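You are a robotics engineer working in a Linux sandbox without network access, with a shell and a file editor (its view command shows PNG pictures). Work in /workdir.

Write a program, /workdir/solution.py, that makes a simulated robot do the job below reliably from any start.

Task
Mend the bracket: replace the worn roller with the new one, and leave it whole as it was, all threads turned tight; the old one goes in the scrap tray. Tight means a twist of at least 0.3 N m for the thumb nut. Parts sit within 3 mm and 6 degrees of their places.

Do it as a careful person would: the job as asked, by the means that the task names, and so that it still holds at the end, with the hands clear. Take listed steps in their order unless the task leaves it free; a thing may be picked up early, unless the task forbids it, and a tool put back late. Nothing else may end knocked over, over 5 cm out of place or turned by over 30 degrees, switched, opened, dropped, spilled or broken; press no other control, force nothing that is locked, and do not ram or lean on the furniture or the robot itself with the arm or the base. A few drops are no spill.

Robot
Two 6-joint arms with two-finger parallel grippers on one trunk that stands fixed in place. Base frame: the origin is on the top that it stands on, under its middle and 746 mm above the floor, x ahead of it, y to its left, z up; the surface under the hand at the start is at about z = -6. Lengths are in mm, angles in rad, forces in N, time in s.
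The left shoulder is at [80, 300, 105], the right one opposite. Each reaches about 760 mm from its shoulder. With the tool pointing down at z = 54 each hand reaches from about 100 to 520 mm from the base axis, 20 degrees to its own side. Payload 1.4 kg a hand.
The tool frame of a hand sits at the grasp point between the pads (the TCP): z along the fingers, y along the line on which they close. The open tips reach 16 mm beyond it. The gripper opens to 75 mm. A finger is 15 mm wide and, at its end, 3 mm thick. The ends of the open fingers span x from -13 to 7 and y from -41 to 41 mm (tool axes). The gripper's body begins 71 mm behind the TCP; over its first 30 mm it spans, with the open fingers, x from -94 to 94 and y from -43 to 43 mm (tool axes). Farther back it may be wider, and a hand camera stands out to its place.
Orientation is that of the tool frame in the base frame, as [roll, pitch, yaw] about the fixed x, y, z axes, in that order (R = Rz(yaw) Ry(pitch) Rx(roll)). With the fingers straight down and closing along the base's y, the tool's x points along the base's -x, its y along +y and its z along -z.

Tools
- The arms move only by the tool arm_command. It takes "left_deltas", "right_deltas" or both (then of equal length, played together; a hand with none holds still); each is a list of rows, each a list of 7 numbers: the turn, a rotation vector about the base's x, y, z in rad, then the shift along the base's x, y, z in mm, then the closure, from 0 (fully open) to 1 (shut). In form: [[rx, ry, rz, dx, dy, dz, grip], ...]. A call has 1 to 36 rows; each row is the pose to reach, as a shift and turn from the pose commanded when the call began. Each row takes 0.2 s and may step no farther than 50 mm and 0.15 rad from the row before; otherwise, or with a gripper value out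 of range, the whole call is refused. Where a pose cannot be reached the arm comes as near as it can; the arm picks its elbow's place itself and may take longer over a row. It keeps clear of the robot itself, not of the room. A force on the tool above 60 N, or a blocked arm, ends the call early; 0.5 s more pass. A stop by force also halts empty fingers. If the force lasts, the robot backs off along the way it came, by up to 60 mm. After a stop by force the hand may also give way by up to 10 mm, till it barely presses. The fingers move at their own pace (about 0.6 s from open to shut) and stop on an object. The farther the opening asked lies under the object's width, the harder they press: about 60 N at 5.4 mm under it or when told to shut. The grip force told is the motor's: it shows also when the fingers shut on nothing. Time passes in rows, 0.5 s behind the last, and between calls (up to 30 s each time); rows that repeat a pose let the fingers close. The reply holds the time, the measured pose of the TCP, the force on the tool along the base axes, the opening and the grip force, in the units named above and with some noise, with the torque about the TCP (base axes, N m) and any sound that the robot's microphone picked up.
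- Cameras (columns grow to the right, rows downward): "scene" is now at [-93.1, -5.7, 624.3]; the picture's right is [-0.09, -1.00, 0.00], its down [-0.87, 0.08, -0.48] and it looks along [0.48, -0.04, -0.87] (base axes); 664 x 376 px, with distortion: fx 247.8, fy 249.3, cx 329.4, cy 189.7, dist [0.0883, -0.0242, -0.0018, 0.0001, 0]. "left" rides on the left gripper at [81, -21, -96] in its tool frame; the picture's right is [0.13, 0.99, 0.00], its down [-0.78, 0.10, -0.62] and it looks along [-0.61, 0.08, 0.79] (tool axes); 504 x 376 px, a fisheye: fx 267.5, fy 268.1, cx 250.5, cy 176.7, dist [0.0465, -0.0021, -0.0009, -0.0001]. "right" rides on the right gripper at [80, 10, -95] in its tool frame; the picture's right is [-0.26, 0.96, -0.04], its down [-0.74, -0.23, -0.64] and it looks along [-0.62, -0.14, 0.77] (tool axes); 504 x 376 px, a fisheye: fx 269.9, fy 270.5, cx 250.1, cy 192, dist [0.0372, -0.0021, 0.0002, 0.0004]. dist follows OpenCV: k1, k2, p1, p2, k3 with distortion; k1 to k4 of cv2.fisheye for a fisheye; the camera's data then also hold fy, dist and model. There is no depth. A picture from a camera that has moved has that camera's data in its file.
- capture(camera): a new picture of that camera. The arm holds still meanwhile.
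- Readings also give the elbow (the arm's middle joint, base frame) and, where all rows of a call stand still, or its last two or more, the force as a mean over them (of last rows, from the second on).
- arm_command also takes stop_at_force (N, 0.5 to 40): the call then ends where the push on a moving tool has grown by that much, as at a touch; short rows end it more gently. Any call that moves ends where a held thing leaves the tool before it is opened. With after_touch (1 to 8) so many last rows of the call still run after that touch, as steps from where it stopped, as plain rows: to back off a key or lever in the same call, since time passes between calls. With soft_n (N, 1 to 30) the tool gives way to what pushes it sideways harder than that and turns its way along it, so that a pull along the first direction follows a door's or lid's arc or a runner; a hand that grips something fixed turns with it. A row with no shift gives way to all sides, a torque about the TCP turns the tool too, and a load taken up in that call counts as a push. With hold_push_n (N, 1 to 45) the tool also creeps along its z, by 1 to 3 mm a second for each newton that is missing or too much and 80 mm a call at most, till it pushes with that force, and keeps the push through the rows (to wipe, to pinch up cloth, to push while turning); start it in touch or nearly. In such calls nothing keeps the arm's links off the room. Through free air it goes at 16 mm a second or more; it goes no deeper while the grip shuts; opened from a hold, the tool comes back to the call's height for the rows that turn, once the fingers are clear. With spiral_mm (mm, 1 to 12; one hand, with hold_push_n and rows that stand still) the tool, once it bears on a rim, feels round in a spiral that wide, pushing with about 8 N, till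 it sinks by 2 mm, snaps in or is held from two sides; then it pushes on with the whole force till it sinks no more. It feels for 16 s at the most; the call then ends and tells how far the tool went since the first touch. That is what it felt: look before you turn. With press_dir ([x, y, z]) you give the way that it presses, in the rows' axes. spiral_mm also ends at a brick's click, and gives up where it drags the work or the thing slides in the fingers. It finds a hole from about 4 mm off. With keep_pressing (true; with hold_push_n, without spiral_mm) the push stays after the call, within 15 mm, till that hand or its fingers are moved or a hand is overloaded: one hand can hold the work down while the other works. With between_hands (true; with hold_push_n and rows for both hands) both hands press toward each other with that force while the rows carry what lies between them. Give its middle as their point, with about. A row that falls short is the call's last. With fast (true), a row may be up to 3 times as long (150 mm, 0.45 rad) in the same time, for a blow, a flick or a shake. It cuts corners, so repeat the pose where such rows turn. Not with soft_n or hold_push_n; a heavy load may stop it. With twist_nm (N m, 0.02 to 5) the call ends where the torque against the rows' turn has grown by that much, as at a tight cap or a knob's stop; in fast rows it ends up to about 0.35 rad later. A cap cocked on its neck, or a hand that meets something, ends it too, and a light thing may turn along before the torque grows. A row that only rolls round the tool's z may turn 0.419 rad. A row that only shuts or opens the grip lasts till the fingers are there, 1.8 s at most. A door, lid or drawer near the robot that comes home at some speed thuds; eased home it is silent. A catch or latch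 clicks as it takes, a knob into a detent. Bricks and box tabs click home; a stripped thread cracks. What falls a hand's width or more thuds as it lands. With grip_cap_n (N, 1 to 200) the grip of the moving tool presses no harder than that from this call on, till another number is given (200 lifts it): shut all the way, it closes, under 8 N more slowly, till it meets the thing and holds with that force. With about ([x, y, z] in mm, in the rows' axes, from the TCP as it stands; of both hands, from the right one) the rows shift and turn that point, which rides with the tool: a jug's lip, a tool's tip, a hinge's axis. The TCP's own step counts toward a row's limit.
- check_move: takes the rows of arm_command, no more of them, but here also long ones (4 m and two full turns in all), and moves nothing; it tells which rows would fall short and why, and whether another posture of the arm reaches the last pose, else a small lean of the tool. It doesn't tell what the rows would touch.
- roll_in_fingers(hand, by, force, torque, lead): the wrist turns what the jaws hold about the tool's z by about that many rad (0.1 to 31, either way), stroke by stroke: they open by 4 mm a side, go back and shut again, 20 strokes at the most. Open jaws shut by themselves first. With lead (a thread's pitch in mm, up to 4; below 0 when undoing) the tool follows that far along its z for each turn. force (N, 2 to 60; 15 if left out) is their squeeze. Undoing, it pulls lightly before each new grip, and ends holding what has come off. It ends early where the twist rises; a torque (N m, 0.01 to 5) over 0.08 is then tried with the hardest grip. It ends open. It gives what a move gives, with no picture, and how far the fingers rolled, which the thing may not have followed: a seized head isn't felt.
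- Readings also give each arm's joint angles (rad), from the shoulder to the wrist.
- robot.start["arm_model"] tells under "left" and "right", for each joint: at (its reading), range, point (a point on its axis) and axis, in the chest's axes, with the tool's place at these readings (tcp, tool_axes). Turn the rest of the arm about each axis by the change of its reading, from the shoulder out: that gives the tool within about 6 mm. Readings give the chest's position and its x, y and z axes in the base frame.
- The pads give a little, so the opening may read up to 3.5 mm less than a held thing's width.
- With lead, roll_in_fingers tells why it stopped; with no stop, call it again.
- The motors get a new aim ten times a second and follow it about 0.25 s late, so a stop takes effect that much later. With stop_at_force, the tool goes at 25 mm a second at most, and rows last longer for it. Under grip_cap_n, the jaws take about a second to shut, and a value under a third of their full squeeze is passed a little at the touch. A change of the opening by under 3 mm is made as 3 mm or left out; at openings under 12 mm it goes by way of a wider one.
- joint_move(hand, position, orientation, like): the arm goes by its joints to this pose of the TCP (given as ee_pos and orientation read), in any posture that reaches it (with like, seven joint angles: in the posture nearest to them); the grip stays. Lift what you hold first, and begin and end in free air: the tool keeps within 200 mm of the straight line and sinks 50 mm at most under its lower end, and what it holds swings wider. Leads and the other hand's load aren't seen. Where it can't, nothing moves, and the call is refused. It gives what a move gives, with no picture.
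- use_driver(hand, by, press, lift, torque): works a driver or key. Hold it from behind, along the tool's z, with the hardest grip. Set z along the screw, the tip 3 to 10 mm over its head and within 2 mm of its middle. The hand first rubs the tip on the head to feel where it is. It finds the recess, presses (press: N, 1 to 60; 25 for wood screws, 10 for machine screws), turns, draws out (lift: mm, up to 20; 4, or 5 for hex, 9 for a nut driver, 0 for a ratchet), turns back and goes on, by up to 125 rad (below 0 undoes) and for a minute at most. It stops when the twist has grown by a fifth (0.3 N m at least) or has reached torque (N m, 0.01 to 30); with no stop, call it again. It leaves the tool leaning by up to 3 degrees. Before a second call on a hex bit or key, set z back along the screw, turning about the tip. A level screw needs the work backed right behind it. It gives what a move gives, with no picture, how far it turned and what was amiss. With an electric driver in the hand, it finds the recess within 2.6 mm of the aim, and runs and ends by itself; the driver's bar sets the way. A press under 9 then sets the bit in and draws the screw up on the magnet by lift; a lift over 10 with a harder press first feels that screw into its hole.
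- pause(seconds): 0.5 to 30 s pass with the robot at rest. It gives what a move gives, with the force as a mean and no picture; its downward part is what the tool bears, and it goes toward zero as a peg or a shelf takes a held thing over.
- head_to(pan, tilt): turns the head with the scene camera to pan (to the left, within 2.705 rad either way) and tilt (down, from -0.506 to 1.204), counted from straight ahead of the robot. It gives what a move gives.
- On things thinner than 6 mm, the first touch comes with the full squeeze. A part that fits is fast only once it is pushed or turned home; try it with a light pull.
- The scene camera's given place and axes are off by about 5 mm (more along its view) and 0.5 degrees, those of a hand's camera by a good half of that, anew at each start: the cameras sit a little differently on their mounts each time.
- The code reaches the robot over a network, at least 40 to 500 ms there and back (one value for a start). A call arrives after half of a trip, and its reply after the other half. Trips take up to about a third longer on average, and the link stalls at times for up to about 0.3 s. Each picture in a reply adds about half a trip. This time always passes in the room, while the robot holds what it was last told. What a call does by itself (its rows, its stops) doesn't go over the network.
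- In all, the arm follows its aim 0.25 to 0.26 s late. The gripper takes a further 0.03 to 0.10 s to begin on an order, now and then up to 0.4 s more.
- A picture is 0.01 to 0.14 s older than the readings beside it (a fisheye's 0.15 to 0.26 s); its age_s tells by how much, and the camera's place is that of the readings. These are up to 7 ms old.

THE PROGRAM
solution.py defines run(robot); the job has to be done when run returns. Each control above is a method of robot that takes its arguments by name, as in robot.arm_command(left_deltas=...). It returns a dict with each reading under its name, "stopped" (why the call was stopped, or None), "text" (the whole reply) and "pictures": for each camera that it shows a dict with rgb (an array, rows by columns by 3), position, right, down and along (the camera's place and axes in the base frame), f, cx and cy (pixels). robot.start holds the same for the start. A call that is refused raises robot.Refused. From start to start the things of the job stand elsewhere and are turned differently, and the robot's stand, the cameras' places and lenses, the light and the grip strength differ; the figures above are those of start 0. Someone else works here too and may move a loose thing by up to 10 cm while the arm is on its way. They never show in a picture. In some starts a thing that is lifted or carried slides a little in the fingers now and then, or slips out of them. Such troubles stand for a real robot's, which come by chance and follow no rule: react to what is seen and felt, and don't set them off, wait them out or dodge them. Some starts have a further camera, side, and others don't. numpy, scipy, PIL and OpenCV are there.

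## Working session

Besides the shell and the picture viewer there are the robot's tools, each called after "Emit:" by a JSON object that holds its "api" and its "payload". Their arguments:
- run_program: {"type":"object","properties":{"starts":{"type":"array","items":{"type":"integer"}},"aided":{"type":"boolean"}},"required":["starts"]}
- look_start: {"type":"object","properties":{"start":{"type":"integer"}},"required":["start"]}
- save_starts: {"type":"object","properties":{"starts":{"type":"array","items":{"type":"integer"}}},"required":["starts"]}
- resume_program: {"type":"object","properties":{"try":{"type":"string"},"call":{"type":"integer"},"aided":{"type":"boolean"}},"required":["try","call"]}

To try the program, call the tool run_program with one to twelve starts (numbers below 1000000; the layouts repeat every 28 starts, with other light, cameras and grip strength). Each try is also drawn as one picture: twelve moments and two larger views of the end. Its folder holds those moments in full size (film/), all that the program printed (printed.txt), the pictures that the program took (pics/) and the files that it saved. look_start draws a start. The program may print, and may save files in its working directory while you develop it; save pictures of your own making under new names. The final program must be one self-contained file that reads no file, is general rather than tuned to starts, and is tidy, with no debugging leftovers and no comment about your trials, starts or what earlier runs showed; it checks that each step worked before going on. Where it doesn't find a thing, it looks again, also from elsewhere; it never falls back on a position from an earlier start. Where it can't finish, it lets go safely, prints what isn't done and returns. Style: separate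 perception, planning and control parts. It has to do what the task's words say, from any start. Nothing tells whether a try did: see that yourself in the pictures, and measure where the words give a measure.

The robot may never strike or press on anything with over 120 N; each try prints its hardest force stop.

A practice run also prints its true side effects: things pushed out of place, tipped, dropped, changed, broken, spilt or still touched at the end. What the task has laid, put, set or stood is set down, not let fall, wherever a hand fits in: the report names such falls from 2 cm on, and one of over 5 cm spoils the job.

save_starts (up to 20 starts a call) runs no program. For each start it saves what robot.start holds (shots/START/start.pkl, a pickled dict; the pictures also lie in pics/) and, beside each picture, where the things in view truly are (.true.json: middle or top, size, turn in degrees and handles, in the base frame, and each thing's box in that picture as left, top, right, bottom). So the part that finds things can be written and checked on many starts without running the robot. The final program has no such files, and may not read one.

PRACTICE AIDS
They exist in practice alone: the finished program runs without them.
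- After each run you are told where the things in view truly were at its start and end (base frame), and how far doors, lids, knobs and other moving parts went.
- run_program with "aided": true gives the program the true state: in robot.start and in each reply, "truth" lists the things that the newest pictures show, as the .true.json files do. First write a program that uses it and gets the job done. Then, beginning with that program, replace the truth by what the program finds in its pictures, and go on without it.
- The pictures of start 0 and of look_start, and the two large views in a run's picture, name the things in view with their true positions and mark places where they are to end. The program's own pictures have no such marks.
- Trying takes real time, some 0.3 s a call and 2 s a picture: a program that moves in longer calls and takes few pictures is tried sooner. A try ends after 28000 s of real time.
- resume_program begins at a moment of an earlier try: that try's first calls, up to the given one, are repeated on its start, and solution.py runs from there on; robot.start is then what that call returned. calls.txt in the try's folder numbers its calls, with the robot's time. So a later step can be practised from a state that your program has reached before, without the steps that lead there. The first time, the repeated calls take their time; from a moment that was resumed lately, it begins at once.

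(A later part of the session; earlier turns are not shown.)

```bash
cd /workdir && cat src/n_job.py
```

```text
# ======================================================================================
# Control: handling the parts
# ======================================================================================

HOLDING_FORCE, FIRM_SQUEEZE = 16.0, 58.0  # N
NUT_TORQUE = 0.48  # N m, with a margin for the error of the reading


class Handler:
    """Finds, picks up, lays down, takes off and fits single parts."""

    def __init__(self, robot):
        calibration = Calibration(robot.start)
        self.arms = [Arm(robot, side, calibration) for side in ("right", "left")]
        self.worker, self.helper = self.arms
        self.worker.other, self.helper.other = self.helper, self.worker
        self.scene = Scene(robot, calibration, self.arms)
        self.planner = Planner(self.scene)
        self.holding = False

    def go_to_rest(self, arm):
        if norm(arm.goal - arm.rest) > 1:
            arm.travel(arm.rest, None if arm.load else FULL_OPENING)

    def make_way(self, arm):
        """Takes the other arm back to its rest, unless it holds the plate."""
        if not self.holding:
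            self.go_to_rest(arm.other)

    def look_from(self, arm, tool):
        self.make_way(arm)
        arm.travel(tool, None if arm.load else FULL_OPENING)
        return self.scene.chart_table(self.scene.photo(arm))

    def look_around(self):
        """Photos from the fixed cameras, then from each hand in turn, near and far."""
        yield from map(self.scene.chart_table, self.scene.fixed_photos())
        for radius, arm in itertools.product((DRAWN_IN, 315), (self.worker, self.helper)):
            for tool in self.planner.table_views(arm, radius):
                yield self.look_from(arm, tool)
            yield from map(self.scene.chart_table, self.scene.fixed_photos())

    def look_at(self, point):
        """Photos of a place from close by."""
        arm = min(self.arms, key=lambda arm: norm(point - arm.foot) - 150 * (arm is self.worker))
        self.make_way(arm)
        for tool in self.planner.views_of(arm, point):
            yield self.look_from(arm, tool)

    def look_at_bracket(self, arm):
        photo = self.scene.look_at_bracket(arm)
        if not photo:
            any(map(self.scene.follow_bracket, self.scene.fixed_photos()))
            raise Trouble("the bracket isn't where it was")
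        return photo

    def hover(self, arm, aim, opening=None):
        """Goes to a pose that aim() gives by the bracket's place, till a look confirms that place."""
        for _ in range(4):
            arm.travel(aim(), opening)
            photo = self.look_at_bracket(arm)
            if norm(tips_of(aim()) - tips_of(arm.tool)) < 10:
                break
        return photo

    def look_at_post(self, part):
        """Notes how high a part stands on its post, if it is there."""
        arm, scene = self.worker, self.scene
        self.make_way(arm)
        grasp, part.rise = self.planner.post_grasp(arm, part), part.rise or UNSEATED
        photo = self.hover(arm, lambda: arm.overhead(scene.seat(part) @ grasp), FULL_OPENING)
        rise = scene.height_over_seat(part, photo)
        part.rise = None if rise is None else rise * (rise > 2.7)

    def search(self, part):
        """Finds a loose part: near where it was lost, or wherever a patch of its colour shows from afar."""
        scene, visited = self.scene, []

        def is_at(point):
            if point is None or len(visited) > 6 or any(norm((point - other)[:2]) < 60 for other in visited):
                return False
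            visited.append(point)
            return any(scene.spot(part, photo) for photo in self.look_at(point))

        def shows(photo):
            leads = (photo.on_level(pixel, level) for pixel, level, _ in scene.hints(part, photo))
            return scene.spot(part, photo) or any(map(is_at, list(leads)[:2]))
        if not (is_at(part.last_at) or any(map(shows, self.look_around()))):
            part.misses.clear()
            part.lose(scene.seat(part))
            raise Trouble(f"the {part.name} can't be found")

    def grip(self, arm, part, squeeze=None):
        """Settles the open fingers round a part, shuts them and notes how it sits in them."""
        kind, size, pose = part.kind, self.scene.size, self.scene.pose(part)
        for more in (0.0, 0.5, 1.0):
            arm.settle(1.5 if kind is NUT else 1.0)
            span = kind.span(inv(pose) @ arm.tool) * size
            arm.shut(squeeze or kind.squeeze, span - kind.give - more)
            grasp = inv(pose) @ arm.tool
            height = tips_of(grasp)[2]
            too_low = part.rise is not None and height < 0.5
            too_high = is_upright(pose) and height > kind.body_top * size - 2.2
            if not (too_low or too_high) and -5.5 < arm.opening - span < 2.5 and arm.squeeze > 1:
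                return part.take(arm, kind.pinched(grasp, size))
            arm.open(kind.width + 14)
        part.miss(pose)
        raise Trouble(f"the fingers missed the {part.name}")

    def release(self, part, pose=None, rise=None):
        part.pose, part.rise, part.last_at = pose, rise, self.scene.pose(part)[:3, 3]
        part.holder.let_go()

    def pick_up(self, arm, part, onward=None):
        """Picks up a loose part, following it if it has been moved. False if no grasp serves."""
        scene, kind = self.scene, part.kind
        for _ in range(6):
            if part.pose is None:
                self.search(part)
            self.make_way(arm)
            planned, grasp = part.pose, self.planner.table_grasp(arm, part, onward)
            if grasp is None:
                return False
            arm.travel(raised(planned @ grasp, 70), FULL_OPENING)
            if not scene.spot(part, scene.photo(arm)):
                part.miss(planned)
            elif is_near(part.pose, planned, 8):
                planned, tool = part.pose, part.pose @ grasp
                top = apply(planned, kind.body_hull * scene.size)[:, 2].max()
                arm.move(raised(tool, top + 8 - tips_of(tool)[2]), 12, kind.width + 14)
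                arm.settle(2.0)
                if not scene.spot(part, scene.photo(arm)):
                    part.miss(planned)
                elif is_near(part.pose, planned, 6):
                    arm.move(part.pose @ inv(planned) @ arm.goal)
                    arm.move(part.pose @ grasp, 5)
                    self.grip(arm, part)
                    arm.move(raised(arm.goal, 20), 7)
                    return True
        raise Trouble(f"the {part.name} isn't where it was seen")

    def set_down(self, part, pose):
        """Lowers a held part till it bears on what is under the pose, lets it go and sees that it stays."""
        arm, scene, kind = part.holder, self.scene, part.kind
        arm.move(raised(pose, 18) @ inv(part.grip), 18)
        scene.gauge(part, scene.photo(arm))
        arm.move(raised(pose, 7) @ inv(part.grip), 6)
        arm.settle(2.0)
        for depth in (4, 7, 10):
            arm.move(raised(pose, -depth) @ inv(part.grip), 3)
            if scene.pose(part)[2, 3] > pose[2, 3] - depth + 1.5:
                break
        rest = scene.pose(part)
        level = apply(rest, kind.hull * scene.size)[:, 2].min()
        arm.move(raised(arm.goal, 2))
        self.release(part, kind.resting(levelled(rest), scene.size, level) if is_upright(rest) else rest)
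        arm.move(raised(arm.goal, 45), 12)
        if not scene.spot(part, scene.photo(arm)):
            part.lose(rest)
            raise Trouble(f"the {part.name} didn't stay where it was put")

    def lay_aside(self, part, taker=None):
        """Sets a held part down on a free place of the table."""
        arm, scene = part.holder, self.scene
        self.make_way(arm)
        for _ in range(5):
            pose = self.planner.parking(arm, part, taker or arm, None if taker else self.helper)
            arm.travel(arm.overhead(pose @ inv(part.grip)))
            if scene.is_free(part.kind, pose, scene.photo(arm)):
                return self.set_down(part, pose)
        raise Trouble(f"there is no free place for the {part.name}")

    def fetch(self, arm, part, onward):
        """Gets a loose part into an arm's fingers, by way of other places on the table if need be."""
        for _ in range(6):
            if self.planner.suits(arm, part, onward):
                return
            if part.holder:
                self.lay_aside(part, arm)
            if not self.pick_up(arm, part, onward):
                hands = sorted(self.arms, key=lambda hand: norm(part.pose[:3, 3] - hand.foot))
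                if not any(self.pick_up(hand, part) for hand in hands):
                    part.miss(part.pose)
                    break
        raise Trouble(f"the {part.name} is out of reach")

    def reach_down_to(self, part, grasp):
        """Puts the worker's open fingers round a part that is on its post."""
        arm, scene = self.worker, self.scene
        self.hover(arm, lambda: scene.on_bracket(part.post, HOVER) @ grasp, part.kind.width + 14)
        arm.move(scene.on_bracket(part.post, HOVER) @ grasp)
        arm.settle(2.5)
        arm.move(scene.pose(part) @ grasp, 8)

    def height_of(self, part):
        """The height of a held part's underside at its higher hole, in the bracket's nominal size."""
        holes = [(x * self.scene.size, 0, 0) for x in part.kind.holes]
        return apply(self.scene.pose(part), holes)[:, 2].max() / self.scene.size

    def wiggle(self, part, sideways, down=0.0):
        """Pushes a held part round in circles, and swings a long one, so that it finds its way past an edge."""
        arm, twist = part.holder, sideways * np.ptp(part.kind.holes) / 2500
        centre = arm.aim + arm.lead_for(-UP * down)
        arm.play([centre + arm.lead_for(along(angle) * sideways, UP * twist * np.sin(angle * 0.75))
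                  for angle in np.arange(16) * np.pi / 4] + [centre])

    def draw_off(self, part):
        """Draws a held part straight up off its post, without lifting the bracket along."""
        arm, size = part.holder, self.scene.size
        for _ in range(16):
            height = self.height_of(part)
            if height > POST_TOP + 3:
                return
            lag = (arm.goal @ part.grip)[2, 3] - height * size
            arm.move(raised(arm.goal, 15 - lag), 4)
            if self.height_of(part) < height + 4:
                self.wiggle(part, 1.0)
        self.get_clear(arm)
        raise Trouble(f"the {part.name} sticks on its post")

    def take_off(self, part):
        self.make_way(self.worker)
        self.reach_down_to(part, self.planner.post_grasp(self.worker, part))
        self.grip(self.worker, part)
        self.draw_off(part)

    def line_up(self, part):
        """Brings a held part just over its post."""
        arm, scene = part.holder, self.scene
        self.make_way(arm)
        over = scene.on_bracket(part.post, HOVER)
        spin = inv(over) @ self.planner.setting(arm, part.kind, inv(part.grip), over, 1.0)[0]

        def aim(height=HOVER):
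            return scene.on_bracket(part.post, height) @ spin @ inv(part.grip)
        photo = self.hover(arm, lambda: aim(HOVER + 8))
        if not scene.gauge(part, photo):
            part.is_askew = True
            raise Trouble(f"the {part.name} sits askew in the fingers")
        gone = scene.missing_under(part, photo)
        if gone:
            gone.lose(scene.seat(gone))
            raise Trouble(f"the {gone.name} has left its post")
        arm.move(aim(), 4)
        scene.gauge(part, self.look_at_bracket(arm))
        arm.move(aim(POST_TOP + 3), 2)
        arm.settle(0.9, np.ptp(part.kind.holes) / 2)

    def push_to(self, part, height, below):
        """Lowers a part on its post to a height and pushes on lightly. Tells whether it gets below the other one."""
        arm, scene = part.holder, self.scene
        goal = raised(arm.goal, height * scene.size - (arm.goal @ part.grip)[2, 3])
        if self.height_of(part) > height + 10:
            arm.move(raised(goal, 5), 5)
        arm.move(goal, 2)
        arm.play([arm.aim + arm.lead_for(-UP * force) for force in (0.7, 1.4, 2.0)])
        for sideways in (1.0, 1.5, 2.0, 2.5, 3.0):
            if self.height_of(part) < below:
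                break
            self.wiggle(part, sideways, 0.2)
            if norm(apply(scene.pose(part) - scene.seat(part), part.kind.grip_point)[:2]) > 4.5:
                return False
        return self.height_of(part) < below

    def slide_down(self, part, floor):
        """Slides a held part down its post to about the floor, working it past the edges on the way."""
        edges = [edge for edge in (POST_TOP, PIN_TOP if part.kind is IDLER else SHANK_TOP)
                 if floor < edge < self.height_of(part) + 2]
        if not (all(self.push_to(part, edge - 1.5, edge - 2.7) for edge in edges)
                and (self.push_to(part, floor - 1, floor + 2.5) or self.height_of(part) < floor + 6)):
            part.is_askew = True
            self.draw_off(part)
            raise Trouble(f"the {part.name} caught on its post")
        part.holder.move(raised(part.holder.goal, -1.5))

    def touch_plate(self, part):
        """Sets the helper's fingertips on the plate. Returns a way to work on the part that stays free."""
        helper, scene = self.helper, self.scene
        back = inv(scene.calibration.bracket)

        def now(tool, height=0.0):
            return raised(scene.calibration.bracket @ back @ tool, height)
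        self.make_way(helper)
        way, self.worker.rest, tools, press = self.planner.hold(self.worker, helper, part)
        self.planner.failed_presses.append(press)
        self.make_way(helper)
        self.hover(helper, lambda: now(pose_of(-100 * press[:3, 2] * [1, 1, 0]) @ press, CARRY), FULL_OPENING)
        helper.move(now(press, CARRY), 20, PRESS_OPENING)
        helper.move(now(press, 25), 15)
        self.look_at_bracket(helper)
        helper.move(now(press, 8), 6)
        helper.settle(2.0)
        if not self.worker.may_go(*map(now, tools)):
            raise Trouble("the hands would be in each other's way")
        helper.move(now(press, -3), 3)
        self.planner.failed_presses.pop()
        return way

    def bear_down(self):
        helper = self.helper
        helper.play([helper.aim + helper.lead_for(-UP * force) for force in np.linspace(0, HOLDING_FORCE, 9)])

    @contextlib.contextmanager
    def plate_held(self, part):
        """Has the helper press the plate down while the worker is at a part, and gives the way to work on it."""
        way, helper = self.touch_plate(part), self.helper
        self.bear_down()
        self.holding = True
        try:
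            yield way
        finally:
            self.holding = False
            self.get_clear(self.worker)
            self.go_to_rest(self.worker)
            self.ease_off(helper)
            self.go_to_rest(helper)

    def get_clear(self, arm):
        """Lets go of a held part that is still on its post."""
        part = arm.load
        if part and self.height_of(part) < POST_TOP - 2 and self.scene.over_plate(tips_of(arm.tool)):
            self.release(part, rise=max(UNSEATED, self.height_of(part) - SEATS[NUT]) if part.kind is NUT else UNSEATED)

    def ease_off(self, arm):
        """Takes a push or a pull away by degrees."""
        arm.play(np.linspace(arm.aim, arm.reach(arm.goal), 7)[1:])

    def pull_off_ring(self, ring):
        """Pulls the ring off its tight seat while the helper holds the plate down."""
        arm = self.worker
        with self.plate_held(ring) as grasp:
            self.reach_down_to(ring, grasp)
            self.grip(arm, ring)
            unloaded, height = arm.aim, self.height_of(ring)
            for force in np.arange(3, 32, 2):
                arm.play([unloaded + arm.lead_for(UP * (force - less)) for less in (1, 0)])
                if self.height_of(ring) > height + 5:
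                    break
            arm.goal = raised(arm.goal, (self.height_of(ring) - height) * self.scene.size)
            self.draw_off(ring)

    def press_on_ring(self, ring):
        """Pushes the ring home with the fingertips on its top, astride the post. Tells whether it snaps on."""
        arm = self.worker
        top = self.scene.on_bracket(ring.post, SEATS[RING] + RING.height)[:3, 3]
        touch = pose_of(top - tips_of(arm.goal)) @ arm.goal
        arm.move(raised(touch, 9))
        arm.open(17.0)
        arm.settle(1.0)
        arm.move(raised(touch, -2), 4)
        unloaded = arm.aim
        for force in np.arange(3, 53, 3):
            if "snap" in arm.sounds:
                break
            arm.play([unloaded + arm.lead_for(-UP * (force - less)) for less in (1.5, 0)])
        self.ease_off(arm)
        arm.move(raised(touch, 9))
        arm.open(RING.width + 12)
        return "snap" in arm.sounds

    def turn_nut(self, nut, angle, step=0.13, lift=0.0, **options):
        """Turns the worker's hand about a nut's post, following the thread if it holds the nut."""
        arm, axis = self.worker, self.scene.seat(nut)[:3, 3]
        climb = THREAD_PITCH * self.scene.size / (2 * np.pi) if arm.load else 0.0
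        turns = np.linspace(0, angle, int(abs(angle) / step) + 2)[1:]
        tools = [raised(turned(arm.goal, UP * turn, axis), climb * turn) for turn in turns]
        return arm.follow(tools + [raised(tools[-1], lift)], **options)

    def regrip_nut(self, nut, rise, heading, lean, squeeze):
        """Lets a nut go, turns the hand back to a heading and grips it anew."""
        arm, scene = self.worker, self.scene
        self.release(nut, rise=rise)
        facing = bearing(scene.seat(nut)[:3, 3] - arm.foot)
        self.turn_nut(nut, wrap(heading - facing) - wrap(heading_of(arm.goal) - facing), 0.28, fast=True)
        self.look_at_bracket(arm)
        arm.move(scene.pose(nut) @ self.planner.grasp_of(NUT, heading - yaw_of(scene.pose(nut)), lean))
        self.grip(arm, nut, squeeze)

    def unscrew(self, nut):
        """Undoes a nut stroke by stroke till it follows a light pull."""
        arm, scene, rise = self.worker, self.scene, nut.rise
        with self.plate_held(nut) as (lean, sweep):
            start = bearing(scene.seat(nut)[:3, 3] - arm.foot) - sweep
            self.reach_down_to(nut, self.planner.grasp_of(NUT, start - yaw_of(scene.seat(nut)), lean))
            self.grip(arm, nut, FIRM_SQUEEZE)
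            for stroke in range(int(25 / sweep)):
                height = self.height_of(nut)
                self.turn_nut(nut, 2 * sweep, 0.13 if stroke else 0.06, lift=7.5)
                if self.height_of(nut) > height + 3.3:
                    return self.draw_off(nut)
                arm.move(raised(arm.goal, -7.5))
                rise = min(rise + THREAD_PITCH * scene.size * sweep / np.pi, THREAD_LENGTH)
                self.regrip_nut(nut, rise, start, lean, NUT.squeeze)
            raise Trouble("a thumb nut doesn't come off")

    def screw_on(self, nut, lean, sweep):
        """Runs a held nut down its thread, slowly near the end, and tightens it."""
        arm, scene = self.worker, self.scene
        facing = bearing(scene.seat(nut)[:3, 3] - arm.foot)
        climb = THREAD_PITCH * scene.size / (2 * np.pi)
        rise, drag = min(self.height_of(nut) - SEATS[NUT], THREAD_LENGTH) * scene.size, [0.05]
        for _ in range(int(25 / sweep)):
            angle = -sweep - wrap(heading_of(arm.goal) - facing)
            rise = max(rise + climb * angle, UNSEATED)
            if self.turn_nut(nut, angle, 0.13 if rise > 1.2 else 0.07, twist_nm=0.2):
                self.bear_down()
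                self.regrip_nut(nut, rise, facing + 0.6, lean, FIRM_SQUEEZE)
                if self.tighten(nut, np.median(drag)):
                    return self.release(nut, rise=UNSEATED)
            drag.append(arm.twist)
            self.regrip_nut(nut, rise, facing + sweep, lean, NUT.squeeze if rise > UNSEATED else FIRM_SQUEEZE)
        raise Trouble("a thumb nut doesn't get tight")

    def tighten(self, nut, drag):
        """Twists a held nut till it resists with the wanted torque beyond the wrist's own drag."""
        arm, felt = self.worker, [0.0, 0.0]
        for _ in range(40):
            self.turn_nut(nut, -0.03)
            felt.append(arm.twist - drag)
            if np.mean(felt[-3:]) > NUT_TORQUE:
                return True
        return False


# ======================================================================================
# Control: the job
# ======================================================================================

ATTEMPTS = 8


class Job(Handler):
    """The steps of the repair. Each can be begun again from whatever state a mishap has left."""

    def get_bearings(self):
        scene = self.scene
        start_photos = list(scene.fixed_photos(scene.robot.start["pictures"]))
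        if not any(map(scene.find_bracket, itertools.chain(start_photos, self.look_around()))):
            raise Trouble("the bracket can't be found")
        self.worker, self.helper = self.planner.worker_and_helper()
        self.make_way(self.worker)
        photos = []
        for tool in self.planner.bracket_views(self.worker):
            self.worker.travel(tool, FULL_OPENING)
            photos += filter(None, [scene.look_at_bracket(self.worker, (0.01, 15, 50))])
        if len(photos) < 3:
            raise Trouble("the hand camera doesn't show the bracket")
        self.post = scene.name_rollers(photos)
        photos = list(map(scene.chart_table, photos + start_photos))
        photos += itertools.islice(self.look_around(), 3 + 2 * len(scene.fixed_cameras))
        scene.tray = next((tray for tray in map(find_tray, photos[::-1]) if tray is not None), None)
        roller = scene.parts[ROLLER, self.post]
        if not any(scene.spot(roller, photo) for photo in photos[::-1]):
            self.search(roller)
        for arm in self.arms:
            arm.swing_radius = self.planner.swing_radius(arm)

    def track_down(self, part):
        """Frees the hands of other things and finds a part that has got lost; it may be on its post."""
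        for arm in self.arms:
            if arm.load not in (None, part):
                self.lay_aside(arm.load)
        if self.scene.pose(part) is None and self.scene.over_plate(part.last_at):
            self.look_at_post(part)
        if self.scene.pose(part) is None:
            self.search(part)

    def remove(self, part):
        self.track_down(part)
        if part.rise is not None:
            {NUT: self.unscrew, RING: self.pull_off_ring}.get(part.kind, self.take_off)(part)
        elif not part.holder:
            self.fetch(self.worker, part, self.scene.on_bracket(part.post, HOVER))
        self.lay_aside(part)

    def put_on_post(self, part):
        """Gets a part, that is held or already on its post, as far down as it slides."""
        if part.holder:
            self.line_up(part)
        else:
            self.reach_down_to(part, self.planner.post_grasp(self.worker, part))
            self.grip(self.worker, part)
        self.slide_down(part, SEATS[part.kind] + THREAD_LENGTH * (part.kind is NUT))

    def install(self, part):
        self.track_down(part)
        if part.rise is None:
            self.fetch(self.worker, part, self.scene.on_bracket(part.post, HOVER))
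            self.worker.sounds = ""
        if part.kind is NUT:
            with self.plate_held(part) as strokes:
                self.put_on_post(part)
                self.screw_on(part, *strokes)
        else:
            self.put_on_post(part)
            self.release(part, rise=UNSEATED)
        if part.kind is RING and not self.press_on_ring(part):
            self.take_off(part)  # its faces look alike, but it only snaps on one way up
            self.lay_aside(part)
            part.pose = part.pose @ pose_of(UP * RING.height * self.scene.size, (np.pi, 0, 0))
            raise Trouble("the retaining ring doesn't snap on this way up")
        self.look_at_post(part)
        if not part.seated:
            raise Trouble(f"the {part.name} isn't on its seat")

    def build_up(self, parts):
        for part in parts:
            if not part.seated:
                self.install(part)

    def locate_tray(self):
        self.scene.tray = next((tray for tray in map(find_tray, self.look_around()) if tray is not None), None)
        if self.scene.tray is None:
            raise Trouble("the scrap tray can't be found")

    def lay_in_tray(self, part):
        scene = self.scene
        arm = min(self.arms, key=lambda arm: norm(scene.tray[:3, 3] - arm.foot))
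        self.fetch(arm, part, raised(scene.tray, TRAY_FLOOR))
        for _ in range(3):
            self.make_way(arm)
            pose = self.planner.setting(arm, part.kind, inv(part.grip), raised(scene.tray, TRAY_FLOOR))[0]
            arm.travel(arm.overhead(pose @ inv(part.grip)))
            if not scene.spot_tray(scene.photo(arm)):
                self.go_to_rest(arm)
                self.locate_tray()
            elif norm((scene.tray - pose)[:2, 3]) < 25:
                pose[:2, 3] = scene.tray[:2, 3]
                arm.move(arm.overhead(pose @ inv(part.grip)))
                return self.set_down(part, pose)
        raise Trouble("the scrap tray isn't where it was seen")

    def scrap(self, part):
        if self.scene.tray is None:
            self.locate_tray()
        self.track_down(part)
        if part.rise is not None:
            self.take_off(part)
        if not self.scene.in_tray(part):
            self.lay_in_tray(part)
        if not self.scene.in_tray(part):
            raise Trouble(f"the {part.name} isn't in the scrap tray")

    def withdraw(self):
        for arm in self.arms:
            self.go_to_rest(arm)

    def steps(self):
        """What is to be done after a first look: pairs of words and an action."""
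        parts = self.scene.parts
        stack = [parts[kind, post] for kind in (NUT, BUSH) for post in (-POST_X, POST_X)]
        stack += [parts[IDLER, 0], parts[BRACE, 0], parts[SPACER, self.post], parts[RING, self.post]]
        steps = [(f"take off the {part.name}", functools.partial(self.remove, part)) for part in stack]
        steps += [("scrap the worn roller", functools.partial(self.scrap, parts[WORN_ROLLER, self.post]))]
        stack = [parts[ROLLER, self.post]] + stack[::-1]
        steps += [(f"fit the {part.name}", functools.partial(self.build_up, stack[:number + 1]))
                  for number, part in enumerate(stack)]
        return steps + [("take the hands clear", self.withdraw)]

    def attempt(self, words, action):
        for _ in range(ATTEMPTS):
            try:
                action()
                return True
            except (Trouble, self.scene.robot.Refused) as trouble:
                print(f"While trying to {words}: {trouble}")
        return False

    def give_up(self, undone):
        print("Not done:", "; ".join(undone))
        for arm in self.arms:
            self.attempt("lay down what is held", lambda: arm.load and self.lay_aside(arm.load))
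        self.attempt("take the hands clear", self.withdraw)


def run(robot):
    job = Job(robot)
    if not job.attempt("find the things", job.get_bearings):
        return job.give_up(["the whole repair"])
    steps = job.steps()
    for number, (words, action) in enumerate(steps):
        if not job.attempt(words, action):
            return job.give_up([words for words, _ in steps[number:]])
    print("The roller is replaced and both thumb nuts are tight.")
```

```bash
cd /workdir && cat src/h_plan.py
```

```text
# ======================================================================================
# Planning
# ======================================================================================

POINTING_DOWN = np.diag([-1.0, 1.0, -1.0, 1.0])
TO_TIPS = pose_of((0, 0, TIP))
KNUCKLE = (-94, 0, -90)  # where the gripper's body stands out farthest, in the tool frame
HOVER = POST_TOP + 6  # the height of a part's underside when it is lined up with its post
CARRY = 130.0  # the height at which anything passes over the bracket
PRESS_OPENING = 14.0
DRAWN_IN = 190.0  # how far from its foot a hand swings where little room is known
SMALL_LEANS = (0.0, 0.08, 0.16, 0.24, 0.32, 0.4, 0.48, -0.12)
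ALL_LEANS = SMALL_LEANS + (-0.3, 0.6, 0.7, 0.8)


def hand_pose(tips, heading, lean=0.0):
    """The tool's pose with its fingertips at a point, facing a heading, the fingers tipped ahead by lean."""
    return flat_pose(tips[0], tips[1], heading, tips[2]) @ pose_of(turn=(0, -lean, 0)) @ POINTING_DOWN @ inv(TO_TIPS)


def tips_of(tool):
    return tool[:3, 3] + TIP * tool[:3, 2]


def heading_of(tool):
    return bearing(np.cross(tool[:3, 1], UP))


def lean_of(tool):
    return np.arctan2(tool[:3, 2] @ along(heading_of(tool)), -tool[2, 2])


def drawn_in(arm, outward, radius=DRAWN_IN):
    """A pose high over the table and near the arm's foot, swung away from the other arm by an angle."""
    swing = outward * np.sign(arm.foot[1])
    return hand_pose(arm.foot + along(swing) * radius + UP * 180, swing)


def gap_between(balls, others):
    return (cdist(balls[0], others[0]) - balls[1][:, None] - others[1]).min()


def hand_balls(opening, mount):
    """Centres and radii of balls that fill the fingers, the gripper's body and its camera, in the tool frame."""
    balls = [(*mount[:3, 3] - 8 * mount[:3, 2], 24), (40, 0, -110, 22), (-44, 0, -135, 36), (-44, 0, -180, 40)]
    balls += [(x, y, -92, 21) for x in (-73, -44, -13) for y in (-28, 0, 28)]
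    balls += [(x, y, -80, 9) for x in np.linspace(-86, -2, 7) for y in np.linspace(-42, 42, 7)]
    for z in (14, 7, -2, -12, -25, -40, -58):
        rear, front, inner, outer = (np.interp(-z, -FINGER[:, 4], column) for column in FINGER.T[:4])
        radius = max(2, (outer - inner) / 2)
        balls += [(x, side * (opening / 2 + outer - radius), z, radius)
                  for x in np.linspace(rear + radius, front - radius, 4) for side in (1, -1)]
    return np.array(balls)[:, :3], np.array(balls)[:, 3]


class Planner:
    """Chooses grasps, places to lay parts aside and a way to hold the plate down.

    A grasp is the tool's pose in the part's frame.
    """

    def __init__(self, scene):
        self.scene = scene
        self.failed_presses = []

    def worker_and_helper(self):
        posts = [self.scene.on_bracket(x, 0)[:3, 3] for x in (-POST_X, POST_X)]
        return sorted(self.scene.arms, key=lambda arm: max(norm(post - arm.foot) for post in posts))

    @staticmethod
    def view(arm, point, height, roll):
        """A hand pose that shows a point on the table."""
        facing, distance = bearing(point - arm.foot), norm((point - arm.foot)[:2])
        beyond = max(0, distance - 420)
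        tips = arm.foot + along(facing) * np.clip(distance, 200, 420) + UP * height
        return hand_pose(tips, facing + roll / (1 + beyond / 80), min(0.45, beyond / 300))

    def bracket_views(self, arm):
        """Hand poses that show the bracket from several sides and with the wrist at several angles."""
        for x, height, roll in ((0, 145, 0), (70, 150, -0.8), (60, 138, 0.7), (-70, 150, 1.1), (-80, 138, -0.6)):
            yield self.view(arm, self.scene.on_bracket(x, 0)[:3, 3], height, roll)

    def views_of(self, arm, point):
        """Hand poses, clear of tall things, that show a place from several sides."""
        room, back = self.scene.room(), -along(bearing(point - arm.foot))
        for roll in (0, 1.2, -1.2):
            tools = (self.view(arm, point + back * short, 140, roll) for short in (20, 60, 100))
            yield from itertools.islice((tool for tool in tools if at_cells(room, apply(tool, KNUCKLE)) > 0
                                         and tips_of(tool)[0] > 0 and arm.may_go(tool)), 1)

    def has_room(self, arm, outward, radius):
        """Whether the table is known to be free of tall things under the hand, at these swings and out to a radius."""
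        points = [tips_of(drawn_in(arm, swing, far)) for swing in outward for far in range(200, int(radius) + 120, 20)]
        return at_cells(self.scene.room(), np.array(points)).min() > 0

    def swing_radius(self, arm):
        return next((radius for radius in (290, 240) if self.has_room(arm, np.linspace(-1.1, 0, 23), radius)), DRAWN_IN)

    def table_views(self, arm, radius):
        for outward in (-1.2, -0.4, 0.4, 1.2) if radius == DRAWN_IN else (0.7, 0.0, -0.7):
            if (radius == DRAWN_IN and outward < 1) or outward == 0 or self.has_room(arm, [outward], radius):
                yield drawn_in(arm, outward, radius)

    def clearance(self, arm, tool, opening, but=None):
        """How far the hand stays from the table and the things on it."""
        centres, radii = hand_balls(opening, self.scene.calibration.mounts[arm.side])
        centres = apply(tool, centres)
        model = self.scene.bracket_model(but) + self.scene.loose_model(but, held=False)
        gaps = np.minimum(gap_to(model, self.scene.size, centres), np.where(radii > 10, centres[:, 2], 1000))
        return (gaps - radii).min()

    def grasp_of(self, kind, turn, lean):
        return hand_pose(kind.grip_point * self.scene.size + UP * 3 * abs(lean), turn, lean)

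    @staticmethod
    def rolls(limit=1.8):
        return sorted(np.linspace(-limit, limit, 13), key=abs)

    def turns(self, arm, kind, pose):
        """The headings, in a part's frame, from which it can be gripped."""
        if kind.is_round:
            return bearing(pose[:3, 3] - arm.foot) - yaw_of(pose) + np.array(self.rolls())
        return [np.pi, 0.0]

    def setting(self, arm, kind, grasp, pose, limit=1.8):
        """The pose, turned if the part is round, in which the arm best holds it there; and its misfit."""
        options = [pose]
        if kind.is_round:
            yaw = bearing(pose[:3, 3] - arm.foot) - heading_of(grasp)
            options = [flat_pose(*pose[:2, 3], yaw + roll, pose[2, 3]) for roll in self.rolls(limit)]
        best = (pose, np.inf)
        for option in options:
            best = min(best, (option, arm.misfit(option @ grasp)), key=lambda pair: pair[1])
            if best[1] == 0:
                break
        return best

    def post_grasp(self, arm, part):
        """A grasp with which a part can be drawn straight up off its post."""
        seat, hover = self.scene.seat(part), self.scene.on_bracket(part.post, HOVER)
        grasps = [self.grasp_of(part.kind, turn, lean) for lean in SMALL_LEANS
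                  for turn in self.turns(arm, part.kind, seat)[:7]]
        return min(grasps, key=lambda grasp: arm.misfit(hover @ grasp) + arm.misfit(seat @ grasp))

    def suits(self, arm, part, onward):
        """Whether an arm holds a part so that it can bring it to a pose."""
        return part.holder is arm and not part.is_askew and abs(lean_of(inv(part.grip))) < 0.55 and \
            self.setting(arm, part.kind, inv(part.grip), onward)[1] < 0.2

    def upright_grasps(self, arm, part, onward):
        """Costs and grasps with which the arm can also hold the part at the onward pose, if there is one."""
        @functools.cache
        def misfit(turn, lean):
            return 0 if onward is None else self.setting(arm, kind, self.grasp_of(kind, turn, lean), onward, 1.0)[1]
        kind = part.kind
        for lean in ALL_LEANS if onward is None else SMALL_LEANS:
            for rank, turn in enumerate(self.turns(arm, kind, part.pose)):
                strain = misfit(0 if kind.is_round else turn, lean)
                if strain < 0.15:
                    yield 20 * strain + abs(lean) + rank / 40, self.grasp_of(kind, turn, lean)

    def righting_grasps(self, arm, part):
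        """Costs and grasps on a round part that has tipped over; the best come most nearly from its top."""
        pose, on_side = part.pose, abs(part.pose[2, 2]) < 0.5
        middle = apply(pose, part.kind.middle * self.scene.size)
        middle[2] = max(middle[2], apply(pose, part.kind.hull * self.scene.size)[:, 2].min() + 7)
        facing, rolls = (bearing(pose[:3, 2]), (0, np.pi)) if on_side else (bearing(middle - arm.foot), self.rolls())
        for roll, lean in itertools.product(rolls, (0.7, -0.7, 0.55, -0.55) + (0,) * int(on_side)):
            grasp = inv(pose) @ hand_pose(middle, facing + roll, lean) @ pose_of(3 * UP)
            yield abs(lean_of(grasp)), grasp

    def table_grasp(self, arm, part, onward=None):
        """A free grasp on a loose part, or None."""
        room, options = self.scene.room(), []
        if is_upright(part.pose):
            grasps = self.upright_grasps(arm, part, onward)
        else:
            grasps = self.righting_grasps(arm, part) if onward is None and part.kind.is_round else []
        for cost, grasp in grasps:
            tool = part.pose @ grasp
            crowding = max(0, 30 - at_cells(room, apply(tool, KNUCKLE)))
            clearance = self.clearance(arm, tool, min(FULL_OPENING, part.kind.width + 14), part)
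            if clearance > 1:
                options.append((cost + crowding / 100 + 1 / min(clearance, 12), grasp))
        for _, grasp in sorted(options, key=score_of):
            if arm.misfit(part.pose @ grasp) == 0 and arm.may_go(raised(part.pose @ grasp, 40), part.pose @ grasp):
                return grasp
        return None

    def ways_to_turn(self, arm, nut):
        """Costs, pairs of a lean and of how far the hand rolls to either side, and the poses that these take."""
        seat, hover = self.scene.seat(nut), self.scene.on_bracket(nut.post, HOVER)
        facing = bearing(hover[:3, 3] - arm.foot) - yaw_of(hover)
        for sweep in (1.6, 1.3, 1.0, 0.7):
            options = []
            for lean in SMALL_LEANS:
                grasps = [self.grasp_of(NUT, facing + roll, lean) for roll in np.linspace(-sweep, sweep, 7)]
                cost = 800 * max(arm.misfit(hover @ grasp) for grasp in grasps) + 60 * abs(lean) + 40 / sweep
                options.append((cost, (lean, sweep), [pose @ grasp for grasp in grasps for pose in (hover, seat)]))
            yield min(options, key=score_of)

    def ways_to_pull(self, arm, part):
        """Costs, grasps with which to pull a part off, and the poses that these take."""
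        seat, hover = self.scene.seat(part), self.scene.on_bracket(part.post, HOVER)
        for turn in self.turns(arm, part.kind, seat):
            grasps = [self.grasp_of(part.kind, turn, lean) for lean in SMALL_LEANS[:-1]]
            misfit, grasp = min(((arm.misfit(hover @ grasp), grasp) for grasp in grasps), key=score_of)
            yield 300 * misfit, grasp, [raised(seat, rise) @ grasp for rise in (75, 50, 25, 0)]

    def lie(self, part):
        """How to set a held part down, with its grip over the origin: as nearly upright as the hand can lean,
        or else on its side. Also the wrist's rolls, the best first."""
        grasp, centred = inv(part.grip), flat_pose(-part.kind.grip_point[0] * self.scene.size, 0)
        lean = lean_of(grasp)
        if abs(lean) < 0.83:
            return centred, self.rolls(1.5)[:5 if part.kind.is_round else None]
        tilt, most = (np.pi / 2, 0.6 + part.kind.width / 200) if abs(lean) > 1.1 else (0.0, 0.65)
        hand_lean = np.clip(lean - np.sign(lean) * tilt, -most, most)
        return pose_of(turn=grasp[:3, 1] * (lean - hand_lean)) @ centred, self.rolls(1.5)[::-1]

    def parking(self, arm, part, taker, shunned=None):
        """A free place on the table for a held part, from where the taker can pick it up again."""
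        scene, kind, grasp = self.scene, part.kind, inv(part.grip)
        lie, rolls = self.lie(part)
        bare, room = depth_in(ndimage.binary_closing(scene.bare)), scene.room()
        model = scene.bracket_model()[:1] + scene.loose_model(held=False)
        free = np.minimum(bare + 8, gap_to(model, scene.size, GRID))
        spots = GRID[::4, ::4][free[::4, ::4] > 22 + kind.width / 2]
        for hand in (arm, taker):
            way = spots - hand.foot
            spots = spots[(np.abs(norm(way, axis=1) - 315) < 125) & (way[:, 0] > 0)]
        costs = norm(spots - scene.on_bracket(part.post, 0)[:3, 3], axis=1) / 2
        costs += sum(2 * np.maximum(0, norm(spots - hand.foot, axis=1) - 300) for hand in (arm, taker))
        costs += 3 * np.maximum(0, 60 - at_cells(room, spots))
        if shunned is not None:
            costs -= norm(spots - shunned.foot, axis=1).clip(0, 650)
        for spot, roll in itertools.product(spots[np.argsort(costs)], rolls):
            yaw = bearing(spot - arm.foot) + roll - heading_of(grasp)
            pose = kind.resting(flat_pose(*spot[:2], yaw) @ lie, scene.size)
            tool = pose @ grasp
            if at_cells(free, apply(pose, kind.hull * scene.size)).min() > 22 and \
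                    at_cells(room, apply(tool, KNUCKLE)) > 10 and \
                    self.clearance(arm, tool, kind.width + 14, part) > 14 and \
                    arm.misfit(tool) == 0 and arm.may_go(raised(tool, 40), tool):
                return pose
        raise Trouble(f"there is no free place for the {part.name}")

    def presses(self, arm, part):
        """Costs, poses in which the fingertips hold the plate down for work on a part, and their balls."""
        scene, room = self.scene, self.scene.room()
        obstacles = [(POSTS, scene.calibration.bracket)] + scene.bracket_model()[1:] + scene.loose_model()
        fingers = np.vstack(hand_pieces(PRESS_OPENING)[1:])
        hand, widths = hand_balls(PRESS_OPENING, scene.calibration.mounts[arm.side])
        places = {138: 0, 48: 8, 10: 11} if part.kind is RING else {138: 30, 48: 0, -48: 0, -138: 0}
        for x, y, veer, lean, roll in itertools.product(places, (-44, -34, 0, 34, 44), (-0.5, 0, 0.5),
                                                        (0.3, 0.5, 0.7, 0.85, 1.0), (-1.5, -0.8, 0, 0.8, 1.5)):
            point = scene.on_bracket(x * np.sign(part.post), PLATE_TOP, y)[:3, 3]
            tool = hand_pose(point, bearing(point - arm.foot) + veer, lean) @ flat_pose(0, 0, roll)
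            tool = pose_of(point - min(apply(tool, fingers), key=lambda corner: corner[2])) @ tool
            centres = apply(tool, hand)
            over_plate = np.where(widths > 10, centres[:, 2] - point[2], 1000)
            clearance = (np.minimum(gap_to(obstacles, scene.size, centres), over_plate) - widths).min()
            if clearance > 5 and arm.misfit(tool) == 0:
                centres, radii = arm.balls(tool, PRESS_OPENING)
                crowding = (radii - at_cells(room, centres))[norm(centres - point, axis=1) < 250].max()
                cost = places[x] + abs(y) / 8 + 10 * abs(veer) + 3 * abs(roll) + 25 * lean
                cost += 40 * sum(norm(tool - other) < 15 for other in self.failed_presses)
                yield cost + max(0, crowding) / 3 + 2 * max(0, 14 - clearance), tool, (centres, radii)

    def hold(self, worker, helper, part):
        """A way to work on a part, with the worker's rest and poses and the pose in which the helper presses."""
        def balls(arm, tools, opening=FULL_OPENING):
            return [np.concatenate(column) for column in zip(*(arm.balls(tool, opening) for tool in tools))]

        @functools.cache
        def route(number, outward):
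            rest, tools = drawn_in(worker, outward), ways[number][2]
            first, last = (worker.arc(rest, worker.overhead(tools[end])) for end in (0, -1))
            return balls(worker, first[::2] + last[::2])
        ways = list((self.ways_to_turn if part.kind is NUT else self.ways_to_pull)(worker, part))
        presses, options = list(self.presses(helper, part)), []
        for number, (cost, _, tools) in enumerate(ways):
            at_work = balls(worker, tools)
            gaps = [gap_between(at_work, pressing) for _, _, pressing in presses]
            options += [(cost + more + max(0, 30 - gap), number, press, pressing)
                        for gap, (more, press, pressing) in zip(gaps, presses) if gap > 8]
        for (_, number, press, pressing), outward in itertools.product(sorted(options, key=score_of), (0.0, 0.4, 0.8)):
            (_, way, tools), rest = ways[number], drawn_in(worker, outward)
            above = [raised(press, CARRY), raised(press, CARRY / 2)]
            closer = pose_of(8 * (along(bearing(tips_of(tools[0]) - apply(press, -100 * UP))) + UP)) @ press
            if gap_between(route(number, outward), pressing) > 8 and \
                    gap_between(worker.balls(rest), balls(helper, above)) > 30 and \
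                    worker.may_go_beside(rest, tools, closer):
                return way, rest, tools, press
        raise Trouble("the plate can't be held down")
```

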